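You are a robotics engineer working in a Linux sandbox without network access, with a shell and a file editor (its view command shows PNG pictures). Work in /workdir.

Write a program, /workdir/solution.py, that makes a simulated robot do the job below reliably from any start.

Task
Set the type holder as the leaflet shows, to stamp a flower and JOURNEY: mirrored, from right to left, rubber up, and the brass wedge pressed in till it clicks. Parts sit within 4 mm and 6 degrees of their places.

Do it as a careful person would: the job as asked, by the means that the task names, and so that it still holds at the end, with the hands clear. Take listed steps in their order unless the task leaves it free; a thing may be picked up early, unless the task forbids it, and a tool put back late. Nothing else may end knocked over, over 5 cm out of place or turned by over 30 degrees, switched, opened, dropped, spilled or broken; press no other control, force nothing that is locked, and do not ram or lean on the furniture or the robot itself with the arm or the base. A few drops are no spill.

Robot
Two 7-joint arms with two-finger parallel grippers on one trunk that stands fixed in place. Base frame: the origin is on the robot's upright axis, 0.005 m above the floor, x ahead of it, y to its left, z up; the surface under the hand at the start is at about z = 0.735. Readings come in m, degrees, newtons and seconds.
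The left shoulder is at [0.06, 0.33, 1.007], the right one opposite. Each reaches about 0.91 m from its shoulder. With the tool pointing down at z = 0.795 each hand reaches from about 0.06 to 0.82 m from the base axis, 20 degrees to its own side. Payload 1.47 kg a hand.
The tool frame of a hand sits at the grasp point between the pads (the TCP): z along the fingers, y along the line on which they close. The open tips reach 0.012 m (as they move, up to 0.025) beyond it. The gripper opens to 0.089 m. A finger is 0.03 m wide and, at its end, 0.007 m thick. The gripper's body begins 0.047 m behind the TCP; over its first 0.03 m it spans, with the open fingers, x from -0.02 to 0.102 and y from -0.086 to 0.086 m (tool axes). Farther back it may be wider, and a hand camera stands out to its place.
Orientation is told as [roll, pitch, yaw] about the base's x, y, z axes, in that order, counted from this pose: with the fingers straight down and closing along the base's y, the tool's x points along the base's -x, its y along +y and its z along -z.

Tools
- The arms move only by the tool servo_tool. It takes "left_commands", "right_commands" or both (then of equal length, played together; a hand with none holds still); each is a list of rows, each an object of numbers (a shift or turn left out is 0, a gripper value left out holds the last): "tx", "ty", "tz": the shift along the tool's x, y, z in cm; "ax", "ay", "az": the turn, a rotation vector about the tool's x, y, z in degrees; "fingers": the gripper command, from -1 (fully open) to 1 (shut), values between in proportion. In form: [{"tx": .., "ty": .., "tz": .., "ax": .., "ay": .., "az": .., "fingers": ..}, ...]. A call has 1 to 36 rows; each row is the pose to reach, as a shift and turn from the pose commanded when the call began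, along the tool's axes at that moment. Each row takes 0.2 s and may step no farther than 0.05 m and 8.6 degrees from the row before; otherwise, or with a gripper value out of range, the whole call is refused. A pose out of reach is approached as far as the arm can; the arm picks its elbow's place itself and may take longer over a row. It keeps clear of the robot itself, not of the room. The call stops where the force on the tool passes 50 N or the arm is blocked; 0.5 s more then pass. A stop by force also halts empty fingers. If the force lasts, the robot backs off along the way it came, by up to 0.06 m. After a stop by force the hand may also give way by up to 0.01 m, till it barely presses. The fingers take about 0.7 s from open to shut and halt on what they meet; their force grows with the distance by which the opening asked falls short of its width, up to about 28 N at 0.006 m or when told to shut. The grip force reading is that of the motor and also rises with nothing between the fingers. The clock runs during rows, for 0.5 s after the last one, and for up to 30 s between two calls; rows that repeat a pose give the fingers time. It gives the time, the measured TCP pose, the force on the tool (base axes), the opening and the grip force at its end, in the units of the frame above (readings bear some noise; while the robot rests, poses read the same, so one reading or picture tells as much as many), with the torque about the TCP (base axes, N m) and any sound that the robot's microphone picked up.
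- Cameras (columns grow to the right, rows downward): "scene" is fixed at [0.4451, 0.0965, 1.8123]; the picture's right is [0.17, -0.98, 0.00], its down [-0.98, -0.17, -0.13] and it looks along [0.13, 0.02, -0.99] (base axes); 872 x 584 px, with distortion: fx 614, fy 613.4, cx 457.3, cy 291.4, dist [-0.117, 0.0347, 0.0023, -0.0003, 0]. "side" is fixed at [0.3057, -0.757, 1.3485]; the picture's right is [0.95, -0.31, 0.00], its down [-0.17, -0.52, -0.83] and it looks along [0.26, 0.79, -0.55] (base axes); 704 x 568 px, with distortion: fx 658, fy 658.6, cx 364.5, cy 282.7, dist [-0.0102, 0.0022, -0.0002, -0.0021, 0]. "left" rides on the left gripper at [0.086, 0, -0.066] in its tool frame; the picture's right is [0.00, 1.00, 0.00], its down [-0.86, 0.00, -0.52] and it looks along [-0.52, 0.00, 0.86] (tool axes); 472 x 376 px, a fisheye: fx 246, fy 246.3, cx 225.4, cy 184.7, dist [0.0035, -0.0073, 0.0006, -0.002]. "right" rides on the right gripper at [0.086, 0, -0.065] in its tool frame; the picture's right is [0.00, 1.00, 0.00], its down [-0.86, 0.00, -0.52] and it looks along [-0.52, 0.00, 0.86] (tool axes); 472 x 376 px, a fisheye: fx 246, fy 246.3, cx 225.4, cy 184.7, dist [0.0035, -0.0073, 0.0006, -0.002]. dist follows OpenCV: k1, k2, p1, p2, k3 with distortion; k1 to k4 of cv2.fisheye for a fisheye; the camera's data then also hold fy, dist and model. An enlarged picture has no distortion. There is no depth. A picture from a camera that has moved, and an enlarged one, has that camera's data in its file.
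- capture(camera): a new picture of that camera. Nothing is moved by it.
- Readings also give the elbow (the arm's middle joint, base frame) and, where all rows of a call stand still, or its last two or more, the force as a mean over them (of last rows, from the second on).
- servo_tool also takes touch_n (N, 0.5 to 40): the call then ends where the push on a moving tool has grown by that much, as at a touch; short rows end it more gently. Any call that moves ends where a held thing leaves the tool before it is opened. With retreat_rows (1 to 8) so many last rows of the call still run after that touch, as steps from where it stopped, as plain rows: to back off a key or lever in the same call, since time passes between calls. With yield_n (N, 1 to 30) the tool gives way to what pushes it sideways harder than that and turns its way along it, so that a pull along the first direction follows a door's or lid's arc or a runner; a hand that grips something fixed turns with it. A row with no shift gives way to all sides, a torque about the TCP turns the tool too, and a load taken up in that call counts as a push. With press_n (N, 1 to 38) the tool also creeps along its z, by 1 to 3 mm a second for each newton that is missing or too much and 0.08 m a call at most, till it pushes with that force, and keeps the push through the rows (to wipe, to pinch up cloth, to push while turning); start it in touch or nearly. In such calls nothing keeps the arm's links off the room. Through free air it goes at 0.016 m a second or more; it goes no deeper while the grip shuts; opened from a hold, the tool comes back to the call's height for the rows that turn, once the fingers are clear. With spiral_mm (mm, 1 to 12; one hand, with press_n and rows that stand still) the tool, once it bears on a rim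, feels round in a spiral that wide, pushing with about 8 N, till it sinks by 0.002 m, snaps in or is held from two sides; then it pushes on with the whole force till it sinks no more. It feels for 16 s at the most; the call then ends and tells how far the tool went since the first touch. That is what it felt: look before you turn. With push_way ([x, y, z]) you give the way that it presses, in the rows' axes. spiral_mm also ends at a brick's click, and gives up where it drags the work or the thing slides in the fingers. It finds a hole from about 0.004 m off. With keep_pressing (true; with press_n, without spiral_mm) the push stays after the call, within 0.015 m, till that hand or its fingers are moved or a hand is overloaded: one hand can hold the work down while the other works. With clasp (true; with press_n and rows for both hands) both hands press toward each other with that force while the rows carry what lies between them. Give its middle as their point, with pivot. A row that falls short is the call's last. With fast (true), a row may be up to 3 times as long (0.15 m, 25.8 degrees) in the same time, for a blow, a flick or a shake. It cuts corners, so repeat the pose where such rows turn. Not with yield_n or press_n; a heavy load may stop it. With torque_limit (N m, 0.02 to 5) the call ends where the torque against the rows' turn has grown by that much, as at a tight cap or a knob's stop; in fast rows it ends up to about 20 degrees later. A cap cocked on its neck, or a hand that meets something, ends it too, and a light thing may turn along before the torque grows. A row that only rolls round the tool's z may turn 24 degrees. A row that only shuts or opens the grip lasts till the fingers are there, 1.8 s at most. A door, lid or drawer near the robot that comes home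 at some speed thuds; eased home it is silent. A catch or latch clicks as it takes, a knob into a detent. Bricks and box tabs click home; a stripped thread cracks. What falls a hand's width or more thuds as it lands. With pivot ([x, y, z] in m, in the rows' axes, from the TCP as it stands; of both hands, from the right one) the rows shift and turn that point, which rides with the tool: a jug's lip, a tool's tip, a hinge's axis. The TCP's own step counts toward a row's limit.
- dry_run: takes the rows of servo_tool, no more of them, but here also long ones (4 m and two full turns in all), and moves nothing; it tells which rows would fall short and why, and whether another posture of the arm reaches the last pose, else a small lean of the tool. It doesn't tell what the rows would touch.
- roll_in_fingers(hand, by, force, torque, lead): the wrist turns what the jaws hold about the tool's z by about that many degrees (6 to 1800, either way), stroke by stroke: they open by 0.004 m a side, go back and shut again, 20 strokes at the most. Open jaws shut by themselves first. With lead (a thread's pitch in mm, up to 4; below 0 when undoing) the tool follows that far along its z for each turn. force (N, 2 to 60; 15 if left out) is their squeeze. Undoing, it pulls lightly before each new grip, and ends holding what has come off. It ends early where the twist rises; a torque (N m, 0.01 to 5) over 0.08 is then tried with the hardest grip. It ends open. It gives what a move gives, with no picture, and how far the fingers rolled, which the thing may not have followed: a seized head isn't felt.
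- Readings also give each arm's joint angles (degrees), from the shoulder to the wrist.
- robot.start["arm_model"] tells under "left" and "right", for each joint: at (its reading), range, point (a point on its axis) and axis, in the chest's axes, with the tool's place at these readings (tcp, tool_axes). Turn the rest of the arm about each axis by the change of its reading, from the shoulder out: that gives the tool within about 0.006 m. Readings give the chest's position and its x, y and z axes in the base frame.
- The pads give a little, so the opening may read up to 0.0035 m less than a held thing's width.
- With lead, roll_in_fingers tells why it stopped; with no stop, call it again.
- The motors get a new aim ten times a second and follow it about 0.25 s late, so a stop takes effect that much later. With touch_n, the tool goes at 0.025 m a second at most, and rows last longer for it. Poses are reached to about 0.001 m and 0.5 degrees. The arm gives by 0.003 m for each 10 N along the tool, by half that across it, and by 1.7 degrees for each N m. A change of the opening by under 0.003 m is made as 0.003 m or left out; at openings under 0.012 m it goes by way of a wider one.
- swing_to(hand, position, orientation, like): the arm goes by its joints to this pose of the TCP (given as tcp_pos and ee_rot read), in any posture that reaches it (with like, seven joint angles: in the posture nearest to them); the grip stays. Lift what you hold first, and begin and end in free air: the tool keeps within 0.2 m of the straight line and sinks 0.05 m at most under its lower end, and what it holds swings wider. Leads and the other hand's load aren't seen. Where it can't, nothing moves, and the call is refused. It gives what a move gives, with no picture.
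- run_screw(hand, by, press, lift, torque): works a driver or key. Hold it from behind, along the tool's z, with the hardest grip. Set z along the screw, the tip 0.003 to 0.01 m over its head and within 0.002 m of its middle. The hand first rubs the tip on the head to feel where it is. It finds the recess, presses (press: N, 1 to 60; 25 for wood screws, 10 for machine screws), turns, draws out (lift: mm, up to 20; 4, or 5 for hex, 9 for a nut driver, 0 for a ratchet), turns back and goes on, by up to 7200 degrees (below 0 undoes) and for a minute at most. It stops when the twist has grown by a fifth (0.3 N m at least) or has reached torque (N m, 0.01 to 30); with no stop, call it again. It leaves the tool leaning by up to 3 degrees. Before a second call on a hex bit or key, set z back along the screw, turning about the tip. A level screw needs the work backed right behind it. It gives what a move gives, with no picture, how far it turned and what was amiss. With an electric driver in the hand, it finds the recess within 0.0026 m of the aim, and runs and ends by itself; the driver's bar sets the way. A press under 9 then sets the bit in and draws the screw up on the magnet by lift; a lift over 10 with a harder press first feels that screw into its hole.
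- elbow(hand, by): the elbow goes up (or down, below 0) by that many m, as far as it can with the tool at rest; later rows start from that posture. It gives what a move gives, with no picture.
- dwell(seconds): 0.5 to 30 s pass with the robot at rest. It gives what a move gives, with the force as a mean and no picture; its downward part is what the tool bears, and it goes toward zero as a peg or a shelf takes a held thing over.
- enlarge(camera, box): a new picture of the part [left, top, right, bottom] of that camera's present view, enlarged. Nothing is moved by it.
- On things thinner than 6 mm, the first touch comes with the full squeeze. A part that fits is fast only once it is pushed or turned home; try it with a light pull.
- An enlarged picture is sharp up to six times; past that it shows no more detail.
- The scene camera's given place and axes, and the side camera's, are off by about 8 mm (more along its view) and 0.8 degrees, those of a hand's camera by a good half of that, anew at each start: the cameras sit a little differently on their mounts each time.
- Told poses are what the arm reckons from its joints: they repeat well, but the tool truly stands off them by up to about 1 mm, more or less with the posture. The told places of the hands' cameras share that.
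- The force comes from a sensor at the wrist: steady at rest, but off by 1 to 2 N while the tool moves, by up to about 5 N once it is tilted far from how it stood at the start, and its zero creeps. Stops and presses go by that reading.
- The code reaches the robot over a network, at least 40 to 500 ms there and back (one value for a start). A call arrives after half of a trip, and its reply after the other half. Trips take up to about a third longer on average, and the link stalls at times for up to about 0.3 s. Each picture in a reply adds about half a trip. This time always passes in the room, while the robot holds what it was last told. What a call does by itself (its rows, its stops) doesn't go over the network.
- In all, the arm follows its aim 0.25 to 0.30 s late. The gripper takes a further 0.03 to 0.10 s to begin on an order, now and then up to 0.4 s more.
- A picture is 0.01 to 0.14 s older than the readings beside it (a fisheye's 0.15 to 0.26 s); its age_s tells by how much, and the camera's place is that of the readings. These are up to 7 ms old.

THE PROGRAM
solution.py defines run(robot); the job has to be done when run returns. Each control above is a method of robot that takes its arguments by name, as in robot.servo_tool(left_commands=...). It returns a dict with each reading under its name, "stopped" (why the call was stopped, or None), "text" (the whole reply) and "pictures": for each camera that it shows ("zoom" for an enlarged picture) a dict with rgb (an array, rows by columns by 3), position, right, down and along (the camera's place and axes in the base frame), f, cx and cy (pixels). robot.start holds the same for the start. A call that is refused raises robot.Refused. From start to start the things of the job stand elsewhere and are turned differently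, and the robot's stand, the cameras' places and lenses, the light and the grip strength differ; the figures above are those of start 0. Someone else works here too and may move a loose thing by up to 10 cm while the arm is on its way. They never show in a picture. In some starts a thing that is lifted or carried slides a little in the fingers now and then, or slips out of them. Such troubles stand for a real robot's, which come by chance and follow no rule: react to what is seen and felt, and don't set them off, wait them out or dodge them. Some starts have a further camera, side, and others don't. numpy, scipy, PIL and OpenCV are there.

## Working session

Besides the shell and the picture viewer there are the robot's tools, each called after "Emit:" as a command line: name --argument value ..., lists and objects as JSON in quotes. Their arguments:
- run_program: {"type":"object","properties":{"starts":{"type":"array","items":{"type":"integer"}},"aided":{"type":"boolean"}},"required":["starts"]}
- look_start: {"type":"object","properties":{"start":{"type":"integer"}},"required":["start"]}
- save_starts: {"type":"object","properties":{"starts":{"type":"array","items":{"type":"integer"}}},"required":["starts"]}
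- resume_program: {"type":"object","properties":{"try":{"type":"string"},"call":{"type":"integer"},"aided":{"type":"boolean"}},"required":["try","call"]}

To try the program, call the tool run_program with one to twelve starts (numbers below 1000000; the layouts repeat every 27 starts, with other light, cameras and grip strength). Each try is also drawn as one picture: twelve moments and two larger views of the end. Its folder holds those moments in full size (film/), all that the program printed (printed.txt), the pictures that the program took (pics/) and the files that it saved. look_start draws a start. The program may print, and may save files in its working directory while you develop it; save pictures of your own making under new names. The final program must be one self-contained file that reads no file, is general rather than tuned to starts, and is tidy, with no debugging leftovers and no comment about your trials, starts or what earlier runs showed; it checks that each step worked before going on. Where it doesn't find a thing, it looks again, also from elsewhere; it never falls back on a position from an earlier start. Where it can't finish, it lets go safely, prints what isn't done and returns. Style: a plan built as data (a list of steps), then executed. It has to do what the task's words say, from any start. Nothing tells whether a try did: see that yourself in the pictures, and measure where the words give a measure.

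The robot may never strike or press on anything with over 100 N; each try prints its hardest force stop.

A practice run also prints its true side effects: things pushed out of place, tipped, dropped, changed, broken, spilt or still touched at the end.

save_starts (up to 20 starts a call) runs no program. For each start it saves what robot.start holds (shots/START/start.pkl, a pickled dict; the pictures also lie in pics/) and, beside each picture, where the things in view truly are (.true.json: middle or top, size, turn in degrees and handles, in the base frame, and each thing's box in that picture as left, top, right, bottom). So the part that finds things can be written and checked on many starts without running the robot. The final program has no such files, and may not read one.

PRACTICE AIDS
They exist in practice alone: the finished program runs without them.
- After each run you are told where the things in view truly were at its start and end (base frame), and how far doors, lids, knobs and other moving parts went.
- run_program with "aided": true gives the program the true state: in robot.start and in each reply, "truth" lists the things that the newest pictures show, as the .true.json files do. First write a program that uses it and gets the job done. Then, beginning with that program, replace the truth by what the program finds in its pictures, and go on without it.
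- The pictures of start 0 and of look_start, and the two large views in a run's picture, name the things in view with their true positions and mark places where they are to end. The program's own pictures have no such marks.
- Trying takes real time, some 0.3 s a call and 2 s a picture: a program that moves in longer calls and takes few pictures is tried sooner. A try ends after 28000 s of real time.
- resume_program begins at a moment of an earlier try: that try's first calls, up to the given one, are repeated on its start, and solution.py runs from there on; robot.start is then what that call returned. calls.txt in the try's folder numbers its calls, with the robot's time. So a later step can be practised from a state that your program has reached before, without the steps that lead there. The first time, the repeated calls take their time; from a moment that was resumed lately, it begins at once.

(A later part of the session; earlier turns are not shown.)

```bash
    """A quarter turn about the fingers' closing line, which brings the part's top nearer to straight up."""
    pose = bench.poses[part.name]
    for heading, pitch in itertools.product(side_headings(pose), (-20, -12)):
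        if turn("z", heading)[:3, 0] @ pose[:3, 2] > 0.9 or pose[2, 2] < -0.9:
            for grasp, width, cost in grasps(bench, part, heading, pitch, [6 * MM, 10 * MM], [12 * MM, 9 * MM, 7 * MM]):
                for spot, way in itertools.product(bench.free_spots, (-90, 90)):
                    goal = on_spot(bench, part, spot, turn("z", way) @ turn("y", -TIP_OVER) @ turn("z", -heading))
                    yield grasp, width, goal, cost + (pitch + 20) / 4


def shifting(bench, part, pitches=(0, 15, 28, 40), bites=(11, 6.5)):
    """To a free spot, lying as it does now. The tool may lean to reach farther."""
    pose = bench.poses[part.name]
    spots = [spot for spot in bench.free_spots if np.linalg.norm((spot - pose[:3, 3])[:2]) > 0.04][:2]
    for heading, pitch, offset in itertools.product(side_headings(pose), pitches, (0, -6, 6, -11, 11)):
        for grasp, width, cost in grasps(bench, part, heading, pitch, [offset * MM], np.multiply(bites, MM)):
            for spot, way in itertools.product(spots, (-90, 0, 90)):
                yield grasp, width, on_spot(bench, part, spot, turn("z", way - heading)), cost + (abs(pitch) + abs(offset)) / 10


def rescuing(bench, part):
    """To a free spot from wherever it fell, by as little as sticks out."""
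    return shifting(bench, part, (0, -15, 15, 30), (14, 11, 8, 6, 4, 2.5, 1.4))


def choose_move(bench, arms, part, kinds):
    """The best move of the first kind that can be made without touching anything else, or None."""
    pose, obstacles = bench.poses[part.name], bench.obstacles(part)
    for kind in kinds:
        moves = []
        for (grasp, width, goal, cost), arm in itertools.product(kind(bench, part), arms):
            ends = [pose @ grasp, goal @ grasp]
            if arm.reaches(*ends, *(shift(z=CARRY_HEIGHT) @ end for end in ends)):
                cost += sum(arm.strain(end) for end in ends) + 3 * (not arm.calibrated)
                cost += 5 * np.linalg.norm(goal[:2, 3] - MEETING_POINT)
                moves += [Move(kind, arm, part, grasp, width, width + play, goal, cost + extra)
                          for play, extra in ((0.014, 0), (0.007, 2))]
        best = None
        for move in sorted(moves, key=lambda move: move.cost):
            if best and best.cost < move.cost:
                break
            boxes = gripper_boxes(move.width, move.opening)
            room = clearance(pose @ move.grasp, boxes, obstacles, bench.table)
            if room > 1.2 * MM and (kind is seating or clearance(move.goal @ move.grasp, boxes, obstacles, bench.table) > 2 * MM):
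                move.cost += max(0.0, 5 - room / MM) * (0.3 if kind is rescuing else 1)
                best = move if not best or move.cost < best.cost else best
        if best:
            return best
    return None


''')
E
cat > src/f_job.py <<'E'
# ------------------------------------------------------------------------------------------------
# The job
# ------------------------------------------------------------------------------------------------

# Views of the holder for calibration: wrist roll, pitch, distance, and the point looked at along it.
CALIBRATION_VIEWS = [(0, 0, 0.22, 0.0), (-120, 0, 0.08, 0.04), (-65, 25, 0.08, -0.04), (-40, 0, 0.08, -0.04),
                     (0, 30, 0.20, 0.0), (65, 25, 0.08, 0.04), (120, 0, 0.08, -0.04), (100, 0, 0.20, 0.0)]
IN_HAND_DOUBT = [4 * MM, 1.5 * MM, 4 * MM, 0.3, 5, 1.0]
IN_HOLDER_DOUBT = [4 * MM, 1.5 * MM, 2 * MM, 2, 2, 2]
ENTRY_GAP = 2.0 * MM      # from the neighbour, while a part goes down beside it
TOUCH, HARDEST_PRESS = 3.0, 40.0


class Job:
    def __init__(self, robot):
        self.link = Link(robot)
        self.arms = [Arm(self.link, "right"), Arm(self.link, "left")]
        self.bench = Bench(TABLE_HEIGHT)
        self.scene_fix = np.eye(4)
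        self.before = None       # the scene camera's view before the last part was taken from the mat
        self.unsure = set()      # parts that need a close look before they are taken
        self.confirmed = set()   # parts seen in their places with the hands away
        self.held = None         # the move under way
        self.way_back = None     # where its part can be put down if it goes wrong

    # Looking ------------------------------------------------------------------------------------

    def overview(self):
        self.park()
        picture = self.link.call("capture", camera="scene")["pictures"]["scene"]
        return View(picture, self.scene_fix, mat_tone(picture, level_grid([0.55, 0, self.bench.table], 0.2, 0.35, 0.004)))

    def holder_close_up(self, view):
        return self.link.zoom("scene", view, carry(self.bench.holder, corners([-0.15, -0.07, 0], [0.15, 0.07, 0])))

    def look_from(self, arm, point, heading, pitch, distance, points):
        """A picture with the tool aimed at a point, leaning back towards the shoulder if need be, or None."""
        pivot = shift(*point) @ turn("z", bearing(point - arm.shoulder))
        hand, leaflet = gripper_boxes(WIDE_OPEN, WIDE_OPEN), np.vstack([self.bench.leaflet, np.zeros(3)])
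        for lean in range(0, 41, 4):
            aimed = tool_pose(point, heading, pitch) @ shift(z=-distance - lean * MM)
            tool = pivot @ turn("y", -lean) @ inverse(pivot) @ aimed
            if arm.reaches(tool) and clearance(tool, hand, leaflet, self.bench.table + 0.03) > 0.015:
                self.travel(arm, tool, opening=WIDE_OPEN)
                return arm.look(points)
        return None

    def calibrate(self, arm):
        """Find the hand camera's true place from views of the holder. The first arm also measures the holder."""
        bench, first = self.bench, not any(other.calibrated for other in self.arms)
        outward, box = bearing(bench.holder[:3, 3] - arm.shoulder), np.vstack(bench.holder_boxes())
        box += (box - box.mean(axis=0)) * 0.2
        arm.camera.fix[:], arm.bias = np.eye(4), np.zeros(3)
        views = [self.look_from(arm, carry(bench.holder, [along, 0, 0.012]), outward + roll, pitch, distance, box)
                 for roll, pitch, distance, along in CALIBRATION_VIEWS]
        views = [view for view in views if view]
        if len(views) < 4:
            raise Trouble(f"the {arm.hand} camera cannot be brought round the holder")
        grid = level_grid(bench.holder[:3, 3], 0.12, 0.15, 0.004)
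        arm.camera.tone = np.median([mat_tone(view.picture, grid) for view in views], axis=0)
        measured = replace(bench)
        share = measured.calibrate([View(view.picture, view.fix, arm.camera.tone) for view in views],
                                   *((0.02, 0.03) if first else (1 * MM, 0.002)))
        log("calib", arm.hand, len(views), share, measured.holder[:3, 3], bearing(measured.holder[:3, 0]), measured.scale, arm.camera.fix[:3, 3] / MM)
        if share < 0.55:
            raise Trouble(f"the holder's edges were not clear to the {arm.hand} camera")
        if first:
            self.bench = measured
        arm.bias, arm.calibrated = (self.bench.holder - measured.holder)[:3, 3], True
        arm.aim = shift(*arm.bias) @ arm.aim

    def measure_holder(self):
        """Find the holder from afar, measure it with each hand's camera, and correct the scene camera by it."""
        self.scene_fix[:] = np.eye(4)
        if not any(arm.calibrated for arm in self.arms):
            view, bench = self.overview(), self.bench
            rough, _ = match_holder(view, np.array([0.6, -0.05, bench.table]), 0.25, range(0, 180, 3), (0.97, 1.04), 3 * MM)
            bench.holder, bench.leaflet = brass_end_first(view, rough), leaflet_points(view, bench.table)
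        for arm in sorted(self.arms, key=lambda arm: np.linalg.norm(arm.shoulder - self.bench.holder[:3, 3])):
            if not arm.calibrated:
                self.calibrate(arm)
        view, bench = self.overview(), self.bench
        close = self.holder_close_up(view)
        share = replace(bench).calibrate([close], 1e-5, 1e-5)
        log("scene", share, self.scene_fix[:3, 3] / MM)
        if share < 0.5:
            raise Trouble("the holder's edges were not clear to the scene camera")
        bench.holder, bench.leaflet = brass_end_first(close, bench.holder), leaflet_points(view, bench.table)
        self.before = view

    def survey(self, view):
        """Bring the places of the loose parts up to date. Returns the spots of things that are not told yet."""
        bench = self.bench
        spots, bench.free_spots = table_map(view, self.before, bench)
        for part in [PARTS[name] for name in bench.poses if not bench.is_seated(PARTS[name])]:
            gaps = [np.linalg.norm((spot - bench.middle(part, bench.poses[part.name]))[:2]) for spot in spots]
            if gaps and min(gaps) < 0.009:
                del spots[int(np.argmin(gaps))]
            else:
                del bench.poses[part.name]
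        seen = []
        for spot in spots if bench.missing() else []:
            if not any(within(box[:, :2], spot) for box in bench.holder_boxes()):
                around = spot + corners([-0.035, -0.035, 0], [0.035, 0.035, 0])
                close = next((close for _, close in seen if close.shows(around).all()), None)
                seen.append((spot, close or self.link.zoom("scene", view, around)))
        bench.identify([part for part in bench.missing() if part.glyph], seen, FACES[:1], 0.7)
        self.unsure.update(part.name for part in bench.missing())
        bench.identify(bench.missing(), seen, FACES, 0.5)
        return [spot for spot in spots if not bench.explains(spot)]

    def examine(self, part, spot, eye):
        """Look at a spot from all sides and note how the part lies there. Tells whether flat on the mat."""
        bench, pose = self.bench, self.bench.poses.pop(part.name, None)
        low, high = (np.append(cast(spot[None], eye, bench.table + z), bench.table + z) for z in (0.007, 0.055))
        target = (low + high) / 2 if pose is None else spot
        region = np.vstack([end + corners([-0.024] * 3, [0.024] * 3) for end in (low, high if pose is None else spot)])
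        arm = min(self.arms, key=lambda arm: np.linalg.norm(arm.shoulder - spot))
        headings = sorted(side_headings(bench.holder if pose is None else pose),
                          key=lambda heading: wrap(heading - bearing(spot - arm.shoulder)))
        views = [self.look_from(arm, target + 0.02 * turn("z", heading)[:3, 0], heading, 0, 0.075, region) for heading in headings]
        views = [view for view in views if view]
        if not views:
            return False
        if np.linalg.norm((spot - bench.place(part)[:3, 3])[:2]) < 0.012 and any(self.shows_seated(part, view) for view in views):
            return False
        box = None
        flat = pose is not None and bench.tell_face(part, views, pose)
        if not flat or flat.share < 0.75:
            box = bench.find_box(part, views, low, high)
            log("box", part.name, box.share, box.evidence, carry(inverse(bench.holder), bench.middle(part, box.pose)) / MM, bench.middle(part, box.pose), box.pose[2, :3])
            flat = bench.tell_face(part, views, box.pose)
        log("examine", part.name, len(views), flat.share, bench.middle(part, flat.pose), flat.pose[:3, 2])
        if flat.share >= 0.75:
            bench.poses[part.name] = flat.pose
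            self.unsure.discard(part.name)
        elif box.share > 0.5:
            bench.poses[part.name] = box.pose
        return flat.share >= 0.75

    def find(self, part):
        """Make sure of where the part is. Tells whether it rests flat on the mat."""
        view, bench = self.overview(), self.bench
        spots = self.survey(view)
        flat = part.name in bench.poses and part.name not in self.unsure
        if part.name in bench.poses:
            spots.insert(0, bench.middle(part, bench.poses[part.name]))
        for spot in spots:
            flat = flat or self.examine(part, spot, view.eye)
            if part.name in bench.poses:
                self.before = view if flat else self.before
                return flat
        raise Trouble(f"the {part.name} was not found")

    def relocate(self, arm, part):
        """Measure a part on the mat from where the hand is."""
        bench, pose = self.bench, self.bench.poses.pop(part.name)
        view = arm.look(bench.box(part, pose, 0.012))
        poses = [bench.turned(part, pose, turn("z", angle)) for angle in (0, -6, 6, -12, 12)]
        sighting = bench.refine(part, [view], bench.match(part, view, poses, 0.012)[1])
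        log("relocate", part.name, round(sighting.share, 2), (sighting.pose - pose)[:3, 3] / MM, angle_between(sighting.pose, pose))
        if sighting.share < 0.6:
            raise Trouble(f"the {part.name} is not where it was seen")
        bench.poses[part.name] = sighting.pose

    def shows_seated(self, part, view):
        """Whether a hand camera's view shows the part in its place; if so, its pose is noted."""
        bench = self.bench
        sighting = bench.gauge(part, view, bench.place(part), IN_HOLDER_DOUBT)
        log("seated", part.name, (inverse(bench.place(part)) @ sighting.pose)[:3, 3] / MM, angle_between(bench.place(part), sighting.pose), "share", round(sighting.share * 100))
        if sighting.share > 0.6 and bench.is_place(part, sighting.pose):
            bench.poses[part.name] = sighting.pose
            bench.seated.add(part.name)
        return bench.is_seated(part)

    def inspect(self):
        """Look the holder over from above, and from close by where a part doesn't show in its place."""
        view, bench = self.overview(), self.bench
        close = self.holder_close_up(view)
        for part in [part for part in PARTS.values() if bench.is_seated(part)]:
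            sighting = bench.gauge(part, close, bench.place(part), [2 * MM, MM, 0.1 * MM, 0.1, 0.1, 3])
            log("inspect", part.name, sighting.share, motion(inverse(bench.place(part)) @ sighting.pose)[[0, 1, 5]] * [1e3, 1e3, 1])
            if sighting.share < 0.5 or not bench.is_place(part, sighting.pose):
                bench.seated.remove(part.name)
                self.examine(part, bench.middle(part, bench.place(part)), view.eye)
                self.park()
                if not bench.is_seated(part):
                    self.unsure.add(part.name)
                    raise Trouble(f"the {part.name} does not show in its place")
            self.confirmed.add(part.name)

    # Moving -------------------------------------------------------------------------------------

    def park(self):
        for arm in self.arms:
            arm.park()

    def travel(self, arm, target, **options):
        """Go through the free air over the parts, turning only where the leaflet is far enough."""
        for other in self.arms:
            if other is not arm:
                other.park()
        front = np.min(self.bench.leaflet[:, 0], initial=np.inf) - 0.05
        ends = [shift(x=front - end[0, 3]) @ end for end in (arm.aim, target) if end[0, 3] > front]
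        arm.go(*ends, target, **options)

    def holds(self):
        return self.held is not None and self.held.arm.opening > self.held.width / 2

    def pick(self, move):
        arm, part, bench = move.arm, move.part, self.bench
        self.travel(arm, shift(z=CARRY_HEIGHT) @ bench.poses[part.name] @ move.grasp, opening=move.opening)
        if move.kind is not rescuing:
            self.relocate(arm, part)
        pose = bench.poses.pop(part.name)
        tool = pose @ move.grasp
        if clearance(tool, gripper_boxes(move.width, move.opening), bench.obstacles(part), bench.table) < 0.3 * MM:
            raise Trouble(f"there is less room round the {part.name} than it seemed")
        arm.go(shift(z=0.03) @ tool)
        arm.go(shift(z=0.018) @ tool)
        deeper = 1.2 * MM if move.kind is rescuing else 0
        if arm.move(shift(z=-deeper) @ tool, stride=0.003, touch_n=TOUCH)["stopped"] and arm.pose[2, 3] > tool[2, 3] + 2 * MM:
            raise Trouble(f"a finger met something beside the {part.name}")
        arm.grip(0.0)
        log("grip", part.name, arm.hand, arm.opening / MM, move.width / MM, (inverse(tool) @ arm.pose)[:3, 3] / MM, arm.reading("force"), arm.reading("joint angles"))
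        self.held, self.way_back = move, move.goal if move.kind is rescuing else pose
        move.grasp = inverse(pose) @ arm.pose
        if not self.holds():
            raise Trouble(f"the fingers shut without the {part.name} between them")
        arm.go(shift(z=0.004) @ arm.aim, shift(z=CARRY_HEIGHT) @ arm.aim, stride=0.02)

    def release(self):
        move, self.held = self.held, None
        move.arm.grip(move.opening)
        move.arm.move(shift(z=0.02) @ move.arm.aim, shift(z=CARRY_HEIGHT) @ move.arm.aim, stride=0.02)

    def put_down(self, goal):
        arm, tool = self.held.arm, goal @ self.held.grasp
        self.travel(arm, shift(z=CARRY_HEIGHT) @ tool)
        if not arm.move(shift(z=0.012) @ tool, stride=0.01, touch_n=2 * TOUCH)["stopped"]:
            arm.move(shift(z=-0.004) @ tool, stride=MM, touch_n=TOUCH)
        log("put", (arm.pose - tool)[:3, 3] / MM, arm.reading("joint angles"))
        self.release()

    def sight_holder(self, arm, view):
        """The holder's pose, corrected by the stretch of it that shows in front of the fingers."""
        bench, to_tool = self.bench, inverse(arm.pose) @ self.bench.shape(self.bench.holder)

        def edges_from(eye):
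            return [edges.only(carry(to_tool, edges.points)[:, 0] > -0.01) for edges in holder_edges(eye)]

        def moved(x):
            return bench.holder @ nudge([x[0], x[1], 0, 0, 0, x[2]])

        x, borne_out = fit([view], edges_from, lambda x: bench.shape(moved(x)), [0.5 * MM, MM, 0.5], (1.5, 1, 0.6), 0.15)
        log("holder", x * [1e3, 1e3, 1], borne_out.sum(), len(borne_out))
        return moved(x) if borne_out.sum() >= 15 else bench.holder

    def aim(self, move):
        """Measure the part in the fingers and the holder under it; gives the tool's pose that seats it."""
        arm, part, bench = move.arm, move.part, self.bench
        self.travel(arm, shift(z=CARRY_HEIGHT - FLOOR_HEIGHT * bench.mm) @ move.goal @ move.grasp)
        held = arm.pose @ inverse(move.grasp)
        ahead = carry(arm.pose, corners([0, -0.03, 0], [0.055, 0.03, 0])) * [1, 1, 0] + UP * (bench.table + 0.023)
        view = arm.look(np.vstack([bench.box(part, held, 0.006), ahead]))
        sighting = bench.gauge(part, view, held, IN_HAND_DOUBT, held_edges)
        log("in hand", round(sighting.share, 2), motion(inverse(held) @ sighting.pose) * [1e3, 1e3, 1e3, 1, 1, 1])
        if sighting.share < 0.5 or not self.holds():
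            raise Trouble(f"the {part.name} does not show as it should in the fingers")
        move.grasp = inverse(sighting.pose) @ arm.pose
        if clearance(move.goal @ move.grasp, gripper_boxes(move.width, move.width), bench.obstacles(part), bench.table) <= 0:
            log("tight", part.name)
        return self.sight_holder(arm, view) @ inverse(bench.holder) @ move.goal @ move.grasp

    def lower(self, move, tool):
        """Feel the part down beside the line, up to it, and onto the floor or pin. Tells whether it got in."""
        arm, bench = move.arm, self.bench
        rim = (HOLDER_HEIGHT - FLOOR_HEIGHT) * bench.mm
        closing = rim + 0.002 if move.part is WEDGE else 0.003
        beside = shift(*-ENTRY_GAP * bench.holder[:3, 0]) @ tool

        def descend(pose, height, stride, force):
            reply = arm.move(shift(z=height) @ pose, stride=stride, touch_n=force)
            log("  ", round(height / MM, 1), inverse(bench.holder)[:3, :3] @ (arm.pose @ inverse(move.grasp) - tool @ inverse(move.grasp))[:3, 3] / MM, "STOP" if reply["stopped"] else "", inverse(bench.holder)[:3, :3] @ arm.reading("force"))
            return arm.pose[2, 3] - tool[2, 3]

        arm.move(shift(z=0.034) @ beside)
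        if descend(beside, rim + 0.002, 0.003, TOUCH) > rim + 0.0035:
            return False
        if move.part is not WEDGE and descend(beside, closing, MM, 2 * TOUCH) > rim - 0.004:
            return False
        descend(tool, closing, 0.7 * MM, TOUCH)
        below = shift(z=tool[2, 3] - arm.aim[2, 3]) @ arm.aim
        return descend(below, -0.003, MM, (4 if move.part is WEDGE else 1.5) * TOUCH) < rim / 2

    def seat(self, move):
        arm, part, bench = move.arm, move.part, self.bench
        for aside in (0, MM, -MM):
            if self.lower(move, shift(*aside * bench.holder[:3, 1]) @ self.aim(move)):
                break
            arm.move(shift(z=0.015) @ arm.aim)
        else:
            raise Trouble(f"the {part.name} does not go into the channel")
        self.release()
        if not self.shows_seated(part, arm.look(bench.box(part, bench.place(part), 0.012))):
            raise Trouble(f"the {part.name} does not sit in its place")

    def set_part(self, part):
        """Bring a part to its place, first standing it up or bringing it within reach if need be."""
        for _ in range(6):
            flat = self.find(part)
            if self.bench.is_seated(part):
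                return
            kinds = [seating if is_upright(self.bench.poses[part.name]) else tipping, shifting] if flat else []
            move = choose_move(self.bench, self.arms, part, kinds + [rescuing])
            self.unsure.add(part.name)
            if not move:
                raise Trouble(f"no hand can get at the {part.name}")
            log("move", part.name, move.arm.hand, move.kind.__name__, round(move.cost, 1), move.opening, move.goal[:3, 3])
            self.pick(move)
            if move.kind is seating:
                return self.seat(move)
            self.put_down(move.goal)
            self.unsure.discard(part.name)
        raise Trouble(f"the {part.name} could not be brought to the holder")

    def has_clicked(self):
        return "snap" in self.link.sounds or "click" in self.link.sounds

    def press_wedge(self):
        """Press on the wedge with the shut fingertips, harder step by step, giving way to any side force."""
        arm, tool = choose_press(self.bench, self.arms)
        self.travel(arm, shift(z=0.04) @ tool, opening=0.0)
        arm.go(shift(z=0.012) @ tool)
        arm.move(shift(z=-0.004) @ tool, stride=MM, touch_n=TOUCH)
        touching = arm.aim
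        log("touch", arm.hand, (arm.pose - tool)[:3, 3] / MM, arm.reading("force"), arm.opening)
        for _ in range(30):
            force = arm.reading("force")
            if self.has_clicked() or force[2] > HARDEST_PRESS:
                break
            arm.push(np.array([0.4 * force[0], 0.4 * force[1], -2.0]) * MM)
        log("pressed", _, (arm.pose - tool)[:3, 3] / MM, force)
        arm.move(touching, shift(z=CARRY_HEIGHT) @ touching, stride=0.01)
        if not self.has_clicked():
            raise Trouble(f"the wedge did not click under {force[2]:.0f} N")

    def recover(self):
        """Raise the hands over everything, and put down what is held."""
        for arm in self.arms:
            if arm.pose[2, 3] < self.bench.table + 0.11:
                arm.move(shift(z=self.bench.table + 0.12 - arm.pose[2, 3]) @ arm.aim, stride=0.02)
        if self.holds():
            self.put_down(self.way_back)
        self.held = None


@dataclass
class Step:
    text: str
    do: Callable
    is_done: Callable


def setting(part, text):
    return Step(text, lambda job: job.set_part(part), lambda job: job.bench.is_seated(part) or job.has_clicked())


PLAN = [Step("measure the holder", Job.measure_holder, lambda job: job.before is not None),
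        *(setting(block, f"set the {block.name} block") for block in BLOCKS),
        Step("look over the line", Job.inspect, lambda job: len(job.confirmed) >= len(BLOCKS)),
        setting(WEDGE, "set the wedge on its pin"),
        Step("press the wedge in till it clicks", Job.press_wedge, Job.has_clicked),
        Step("take the hands away and look over the stamp", Job.inspect, lambda job: len(job.confirmed) == len(PARTS))]
TRIES = 8


def run(robot):
    """Do the first step of the plan that isn't done, until none is left or one has used up its tries."""
    job, tries = Job(robot), Counter()
    while True:
        open_steps = list(itertools.dropwhile(lambda step: step.is_done(job), PLAN))
        if not open_steps or tries[open_steps[0].text] == TRIES:
            break
        step = open_steps[0]
        tries[step.text] += 1
        for action in (step.do, Job.recover, Job.recover):
            try:
                action(job)
                break
            except Trouble as trouble:
                print(f"{step.text}: {trouble}")
    if open_steps:
        job.park()
    print("Not done: " + "; ".join(step.text for step in open_steps) if open_steps else "Done.")
E
python3 - <<'E'
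exec(open('/workdir/dev/ed.py').read())
f='c_finding.py'
between(f,"    def is_seated(self","    def other_boxes",'''    def is_place(self, part, pose):
        """Whether a pose is the part's place, well within what the job allows. The wedge may not be pressed yet."""
        limits = [2.8 * MM, 2.5 * MM, (6.5 if part is WEDGE else 2.5) * MM, 4.5, 4.5, 4.5]
        return (np.abs(motion(inverse(self.place(part)) @ pose)) < limits).all()

    def is_seated(self, part):
        return part.name in self.seated

    def missing(self):
        return [part for name, part in PARTS.items() if name not in self.poses]

    def explains(self, spot):
        """Whether a loose part is known to lie at the spot."""
        return any(np.linalg.norm((self.middle(PARTS[name], pose) - spot)[:2]) < 0.013
                   for name, pose in self.poses.items() if name not in self.seated)

''')
sub(f,"    poses: dict = field(default_factory=dict)\n","    poses: dict = field(default_factory=dict)\n    seated: set = field(default_factory=set)\n")
sub(f,"    def tell_face(",'''    def identify(self, parts, seen, faces, needed):
        """Note which of the parts rest, on one of these faces, at which of the spots, each with its close view."""
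        found, seen = [], [(spot, view) for spot, view in seen if not self.explains(spot)]
        for part, (spot, view), face in itertools.product(parts, seen, faces):
            score, pose = self.match(part, view, [self.resting(part, face, spot, way) for way in range(0, 360, 10)], 0.01)
            sighting = score > 0.65 and self.refine(part, [view], pose, 1.5 * MM)
            if sighting and sighting.share > needed:
                heading = bearing((sighting.pose @ inverse(face))[:3, 0])
                found.append((sighting.share + score, part, self.resting(part, face, self.middle(part, sighting.pose), heading)))
        for _, part, pose in sorted(found, key=lambda entry: -entry[0]):
            if part.name not in self.poses and not self.explains(self.middle(part, pose)):
                log("survey", part.name, round(_, 2), self.middle(part, pose), round(bearing(pose[:3, 0])), round(pose[2, 2]))
                self.poses[part.name] = pose

    def tell_face(''')
E
cat > dev/drop.py <<'E'
# dev: let each part fall near its place the first time that it is brought there
_rng=np.random.default_rng(SEED); _dropped=Counter(); _seat=Job.seat
def _dropping(self,move):
    if _dropped[move.part.name]<1:
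        _dropped[move.part.name]+=1; b=self.bench; arm=move.arm
        rng=np.random.default_rng([SEED,int(b.table*1e5),len(_dropped)])
        k=rng.choice([0.15,0.5,1.0,1.0])
        off=b.holder[:3,:3]@np.array([rng.normal(0,15*k),rng.normal(0,17*k),0])*MM
        goal=b.turned(move.part,move.goal,turn('z',rng.normal(0,15*k)))
        self.travel(arm,shift(*off)@shift(z=CARRY_HEIGHT-FLOOR_HEIGHT*b.mm)@goal@move.grasp)
        arm.grip(0.045); self.held=None
        raise Trouble('dev drop')
    return _seat(self,move)
Job.seat=_dropping
_ov=Job.overview
def _overview(self):
    v=_ov(self); T=_CALLS[-1][2].get('truth'); T=T['things'] if isinstance(T,dict) else T
    for p in self.bench.missing() if self.before is not None and len(self.bench.missing())<4 else []:
        for t in T:
            if t['name'].startswith((p.name+' ','letter '+p.name.lower(),'brass '+p.name)): log('truth',p.name,t['centre'],(carry(inverse(self.bench.holder),t['centre'])/MM).round(),t['yaw'],t['tilt'])
    return v
Job.overview=_overview
_p2=print
def print(*a): (log('##',*a) if 'dev drop' in str(a) else _p2(*a))
E
echo "SEED=1" > dev/seed.py; python3 dev/build.py dev/log.py dev/seed.py dev/drop.py && python3 -c "exec(open('/workdir/solution.py').read())"; rm -f log.txt
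```

```text
(no output)
```

Emit:
run_program --starts '[10,8]' --aided true

```text
start 10: the program ran to its end; ended at 1599 s after 969 calls; force stops 0; side effects: none; picture: runs/015_start10/film.png
truly, at the start (base frame, m): flower type block middle [0.63, 0.01, 0.756], turned -19.0 degrees; letter j type block middle [0.397, -0.285, 0.756], turned -63.0 degrees; letter o type block middle [0.567, 0.14, 0.756], turned -23.0 degrees; letter u type block middle [0.631, -0.214, 0.756], turned -141.0 degrees; letter r type block middle [0.522, 0.042, 0.756], turned 10.0 degrees; letter n type block middle [0.525, -0.263, 0.756], turned 89.0 degrees; letter e type block middle [0.645, -0.048, 0.756], turned 102.0 degrees; letter y type block middle [0.516, 0.149, 0.756], turned 94.0 degrees; brass wedge middle [0.622, 0.066, 0.75], turned 104.0 degrees; type holder middle [0.574, -0.097, 0.754], turned -91.0 degrees; leaflet middle [0.832, -0.089, 0.882], turned -91.0 degrees
truly, at the end (base frame, m): flower type block middle [0.573, -0.172, 0.768], turned -1.0 degrees; letter j type block middle [0.574, -0.152, 0.768], turned -91.0 degrees; letter o type block middle [0.574, -0.133, 0.768], turned -91.0 degrees; letter u type block middle [0.574, -0.111, 0.768], turned -91.0 degrees; letter r type block middle [0.575, -0.092, 0.768], turned -91.0 degrees; letter n type block middle [0.575, -0.069, 0.768], turned 89.0 degrees; letter e type block middle [0.577, -0.029, 0.769], turned -26.0 degrees; letter y type block middle [0.516, 0.149, 0.756], turned 94.0 degrees; brass wedge middle [0.622, 0.066, 0.75], turned 104.0 degrees
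set the U block: a finger met something beside the U
set the U block: a finger met something beside the U
set the U block: a finger met something beside the U
set the U block: a finger met something beside the U
set the E block: a finger met something beside the E
set the E block: a finger met something beside the E
set the E block: no hand can get at the E
set the E block: a finger met something beside the E
set the E block: no hand can get at the E
set the E block: a finger met something beside the E
set the E block: a finger met something beside the E
Not done: set the E block; set the Y block; look over the line; set the wedge on its pin; press the wedge in till it clicks; take the hands away and look over the stamp
real 1158 cpu 183

start 8: the program ran to its end; ended at 1226 s after 812 calls; force stops 0; side effects: none; picture: runs/015_start8/film.png
truly, at the start (base frame, m): flower type block middle [0.491, -0.061, 0.762], turned -117.0 degrees; letter j type block middle [0.715, -0.161, 0.762], turned 114.0 degrees; letter o type block middle [0.477, -0.137, 0.762], turned -83.0 degrees; letter u type block middle [0.69, -0.366, 0.762], turned -9.0 degrees; letter r type block middle [0.696, -0.071, 0.762], turned 96.0 degrees; letter n type block middle [0.587, -0.41, 0.762], turned 33.0 degrees; letter e type block middle [0.48, -0.296, 0.762], turned -84.0 degrees; letter y type block middle [0.646, 0.052, 0.762], turned 123.0 degrees; brass wedge middle [0.806, 0.1, 0.756], turned 52.0 degrees; type holder middle [0.593, -0.115, 0.76], turned -96.0 degrees
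truly, at the end (base frame, m): flower type block middle [0.585, -0.189, 0.774], turned -96.0 degrees; letter j type block middle [0.587, -0.169, 0.774], turned -96.0 degrees; letter o type block middle [0.59, -0.15, 0.774], turned -96.0 degrees; letter u type block middle [0.586, -0.145, 0.802], turned -91.0 degrees; letter r type block middle [0.696, -0.071, 0.762], turned 96.0 degrees; letter n type block middle [0.587, -0.41, 0.762], turned 33.0 degrees; letter e type block middle [0.48, -0.296, 0.762], turned -84.0 degrees; letter y type block middle [0.646, 0.052, 0.762], turned 123.0 degrees; brass wedge middle [0.806, 0.1, 0.756], turned 52.0 degrees
set the U block: the fingers shut without the U between them
set the U block: the fingers shut without the U between them
set the U block: the fingers shut without the U between them
set the U block: the fingers shut without the U between them
set the U block: the fingers shut without the U between them
set the U block: the fingers shut without the U between them
set the U block: the fingers shut without the U between them
Not done: set the U block; set the R block; set the N block; set the E block; set the Y block; look over the line; set the wedge on its pin; press the wedge in till it clicks; take the hands away and look over the stamp
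real 950 cpu 139
```

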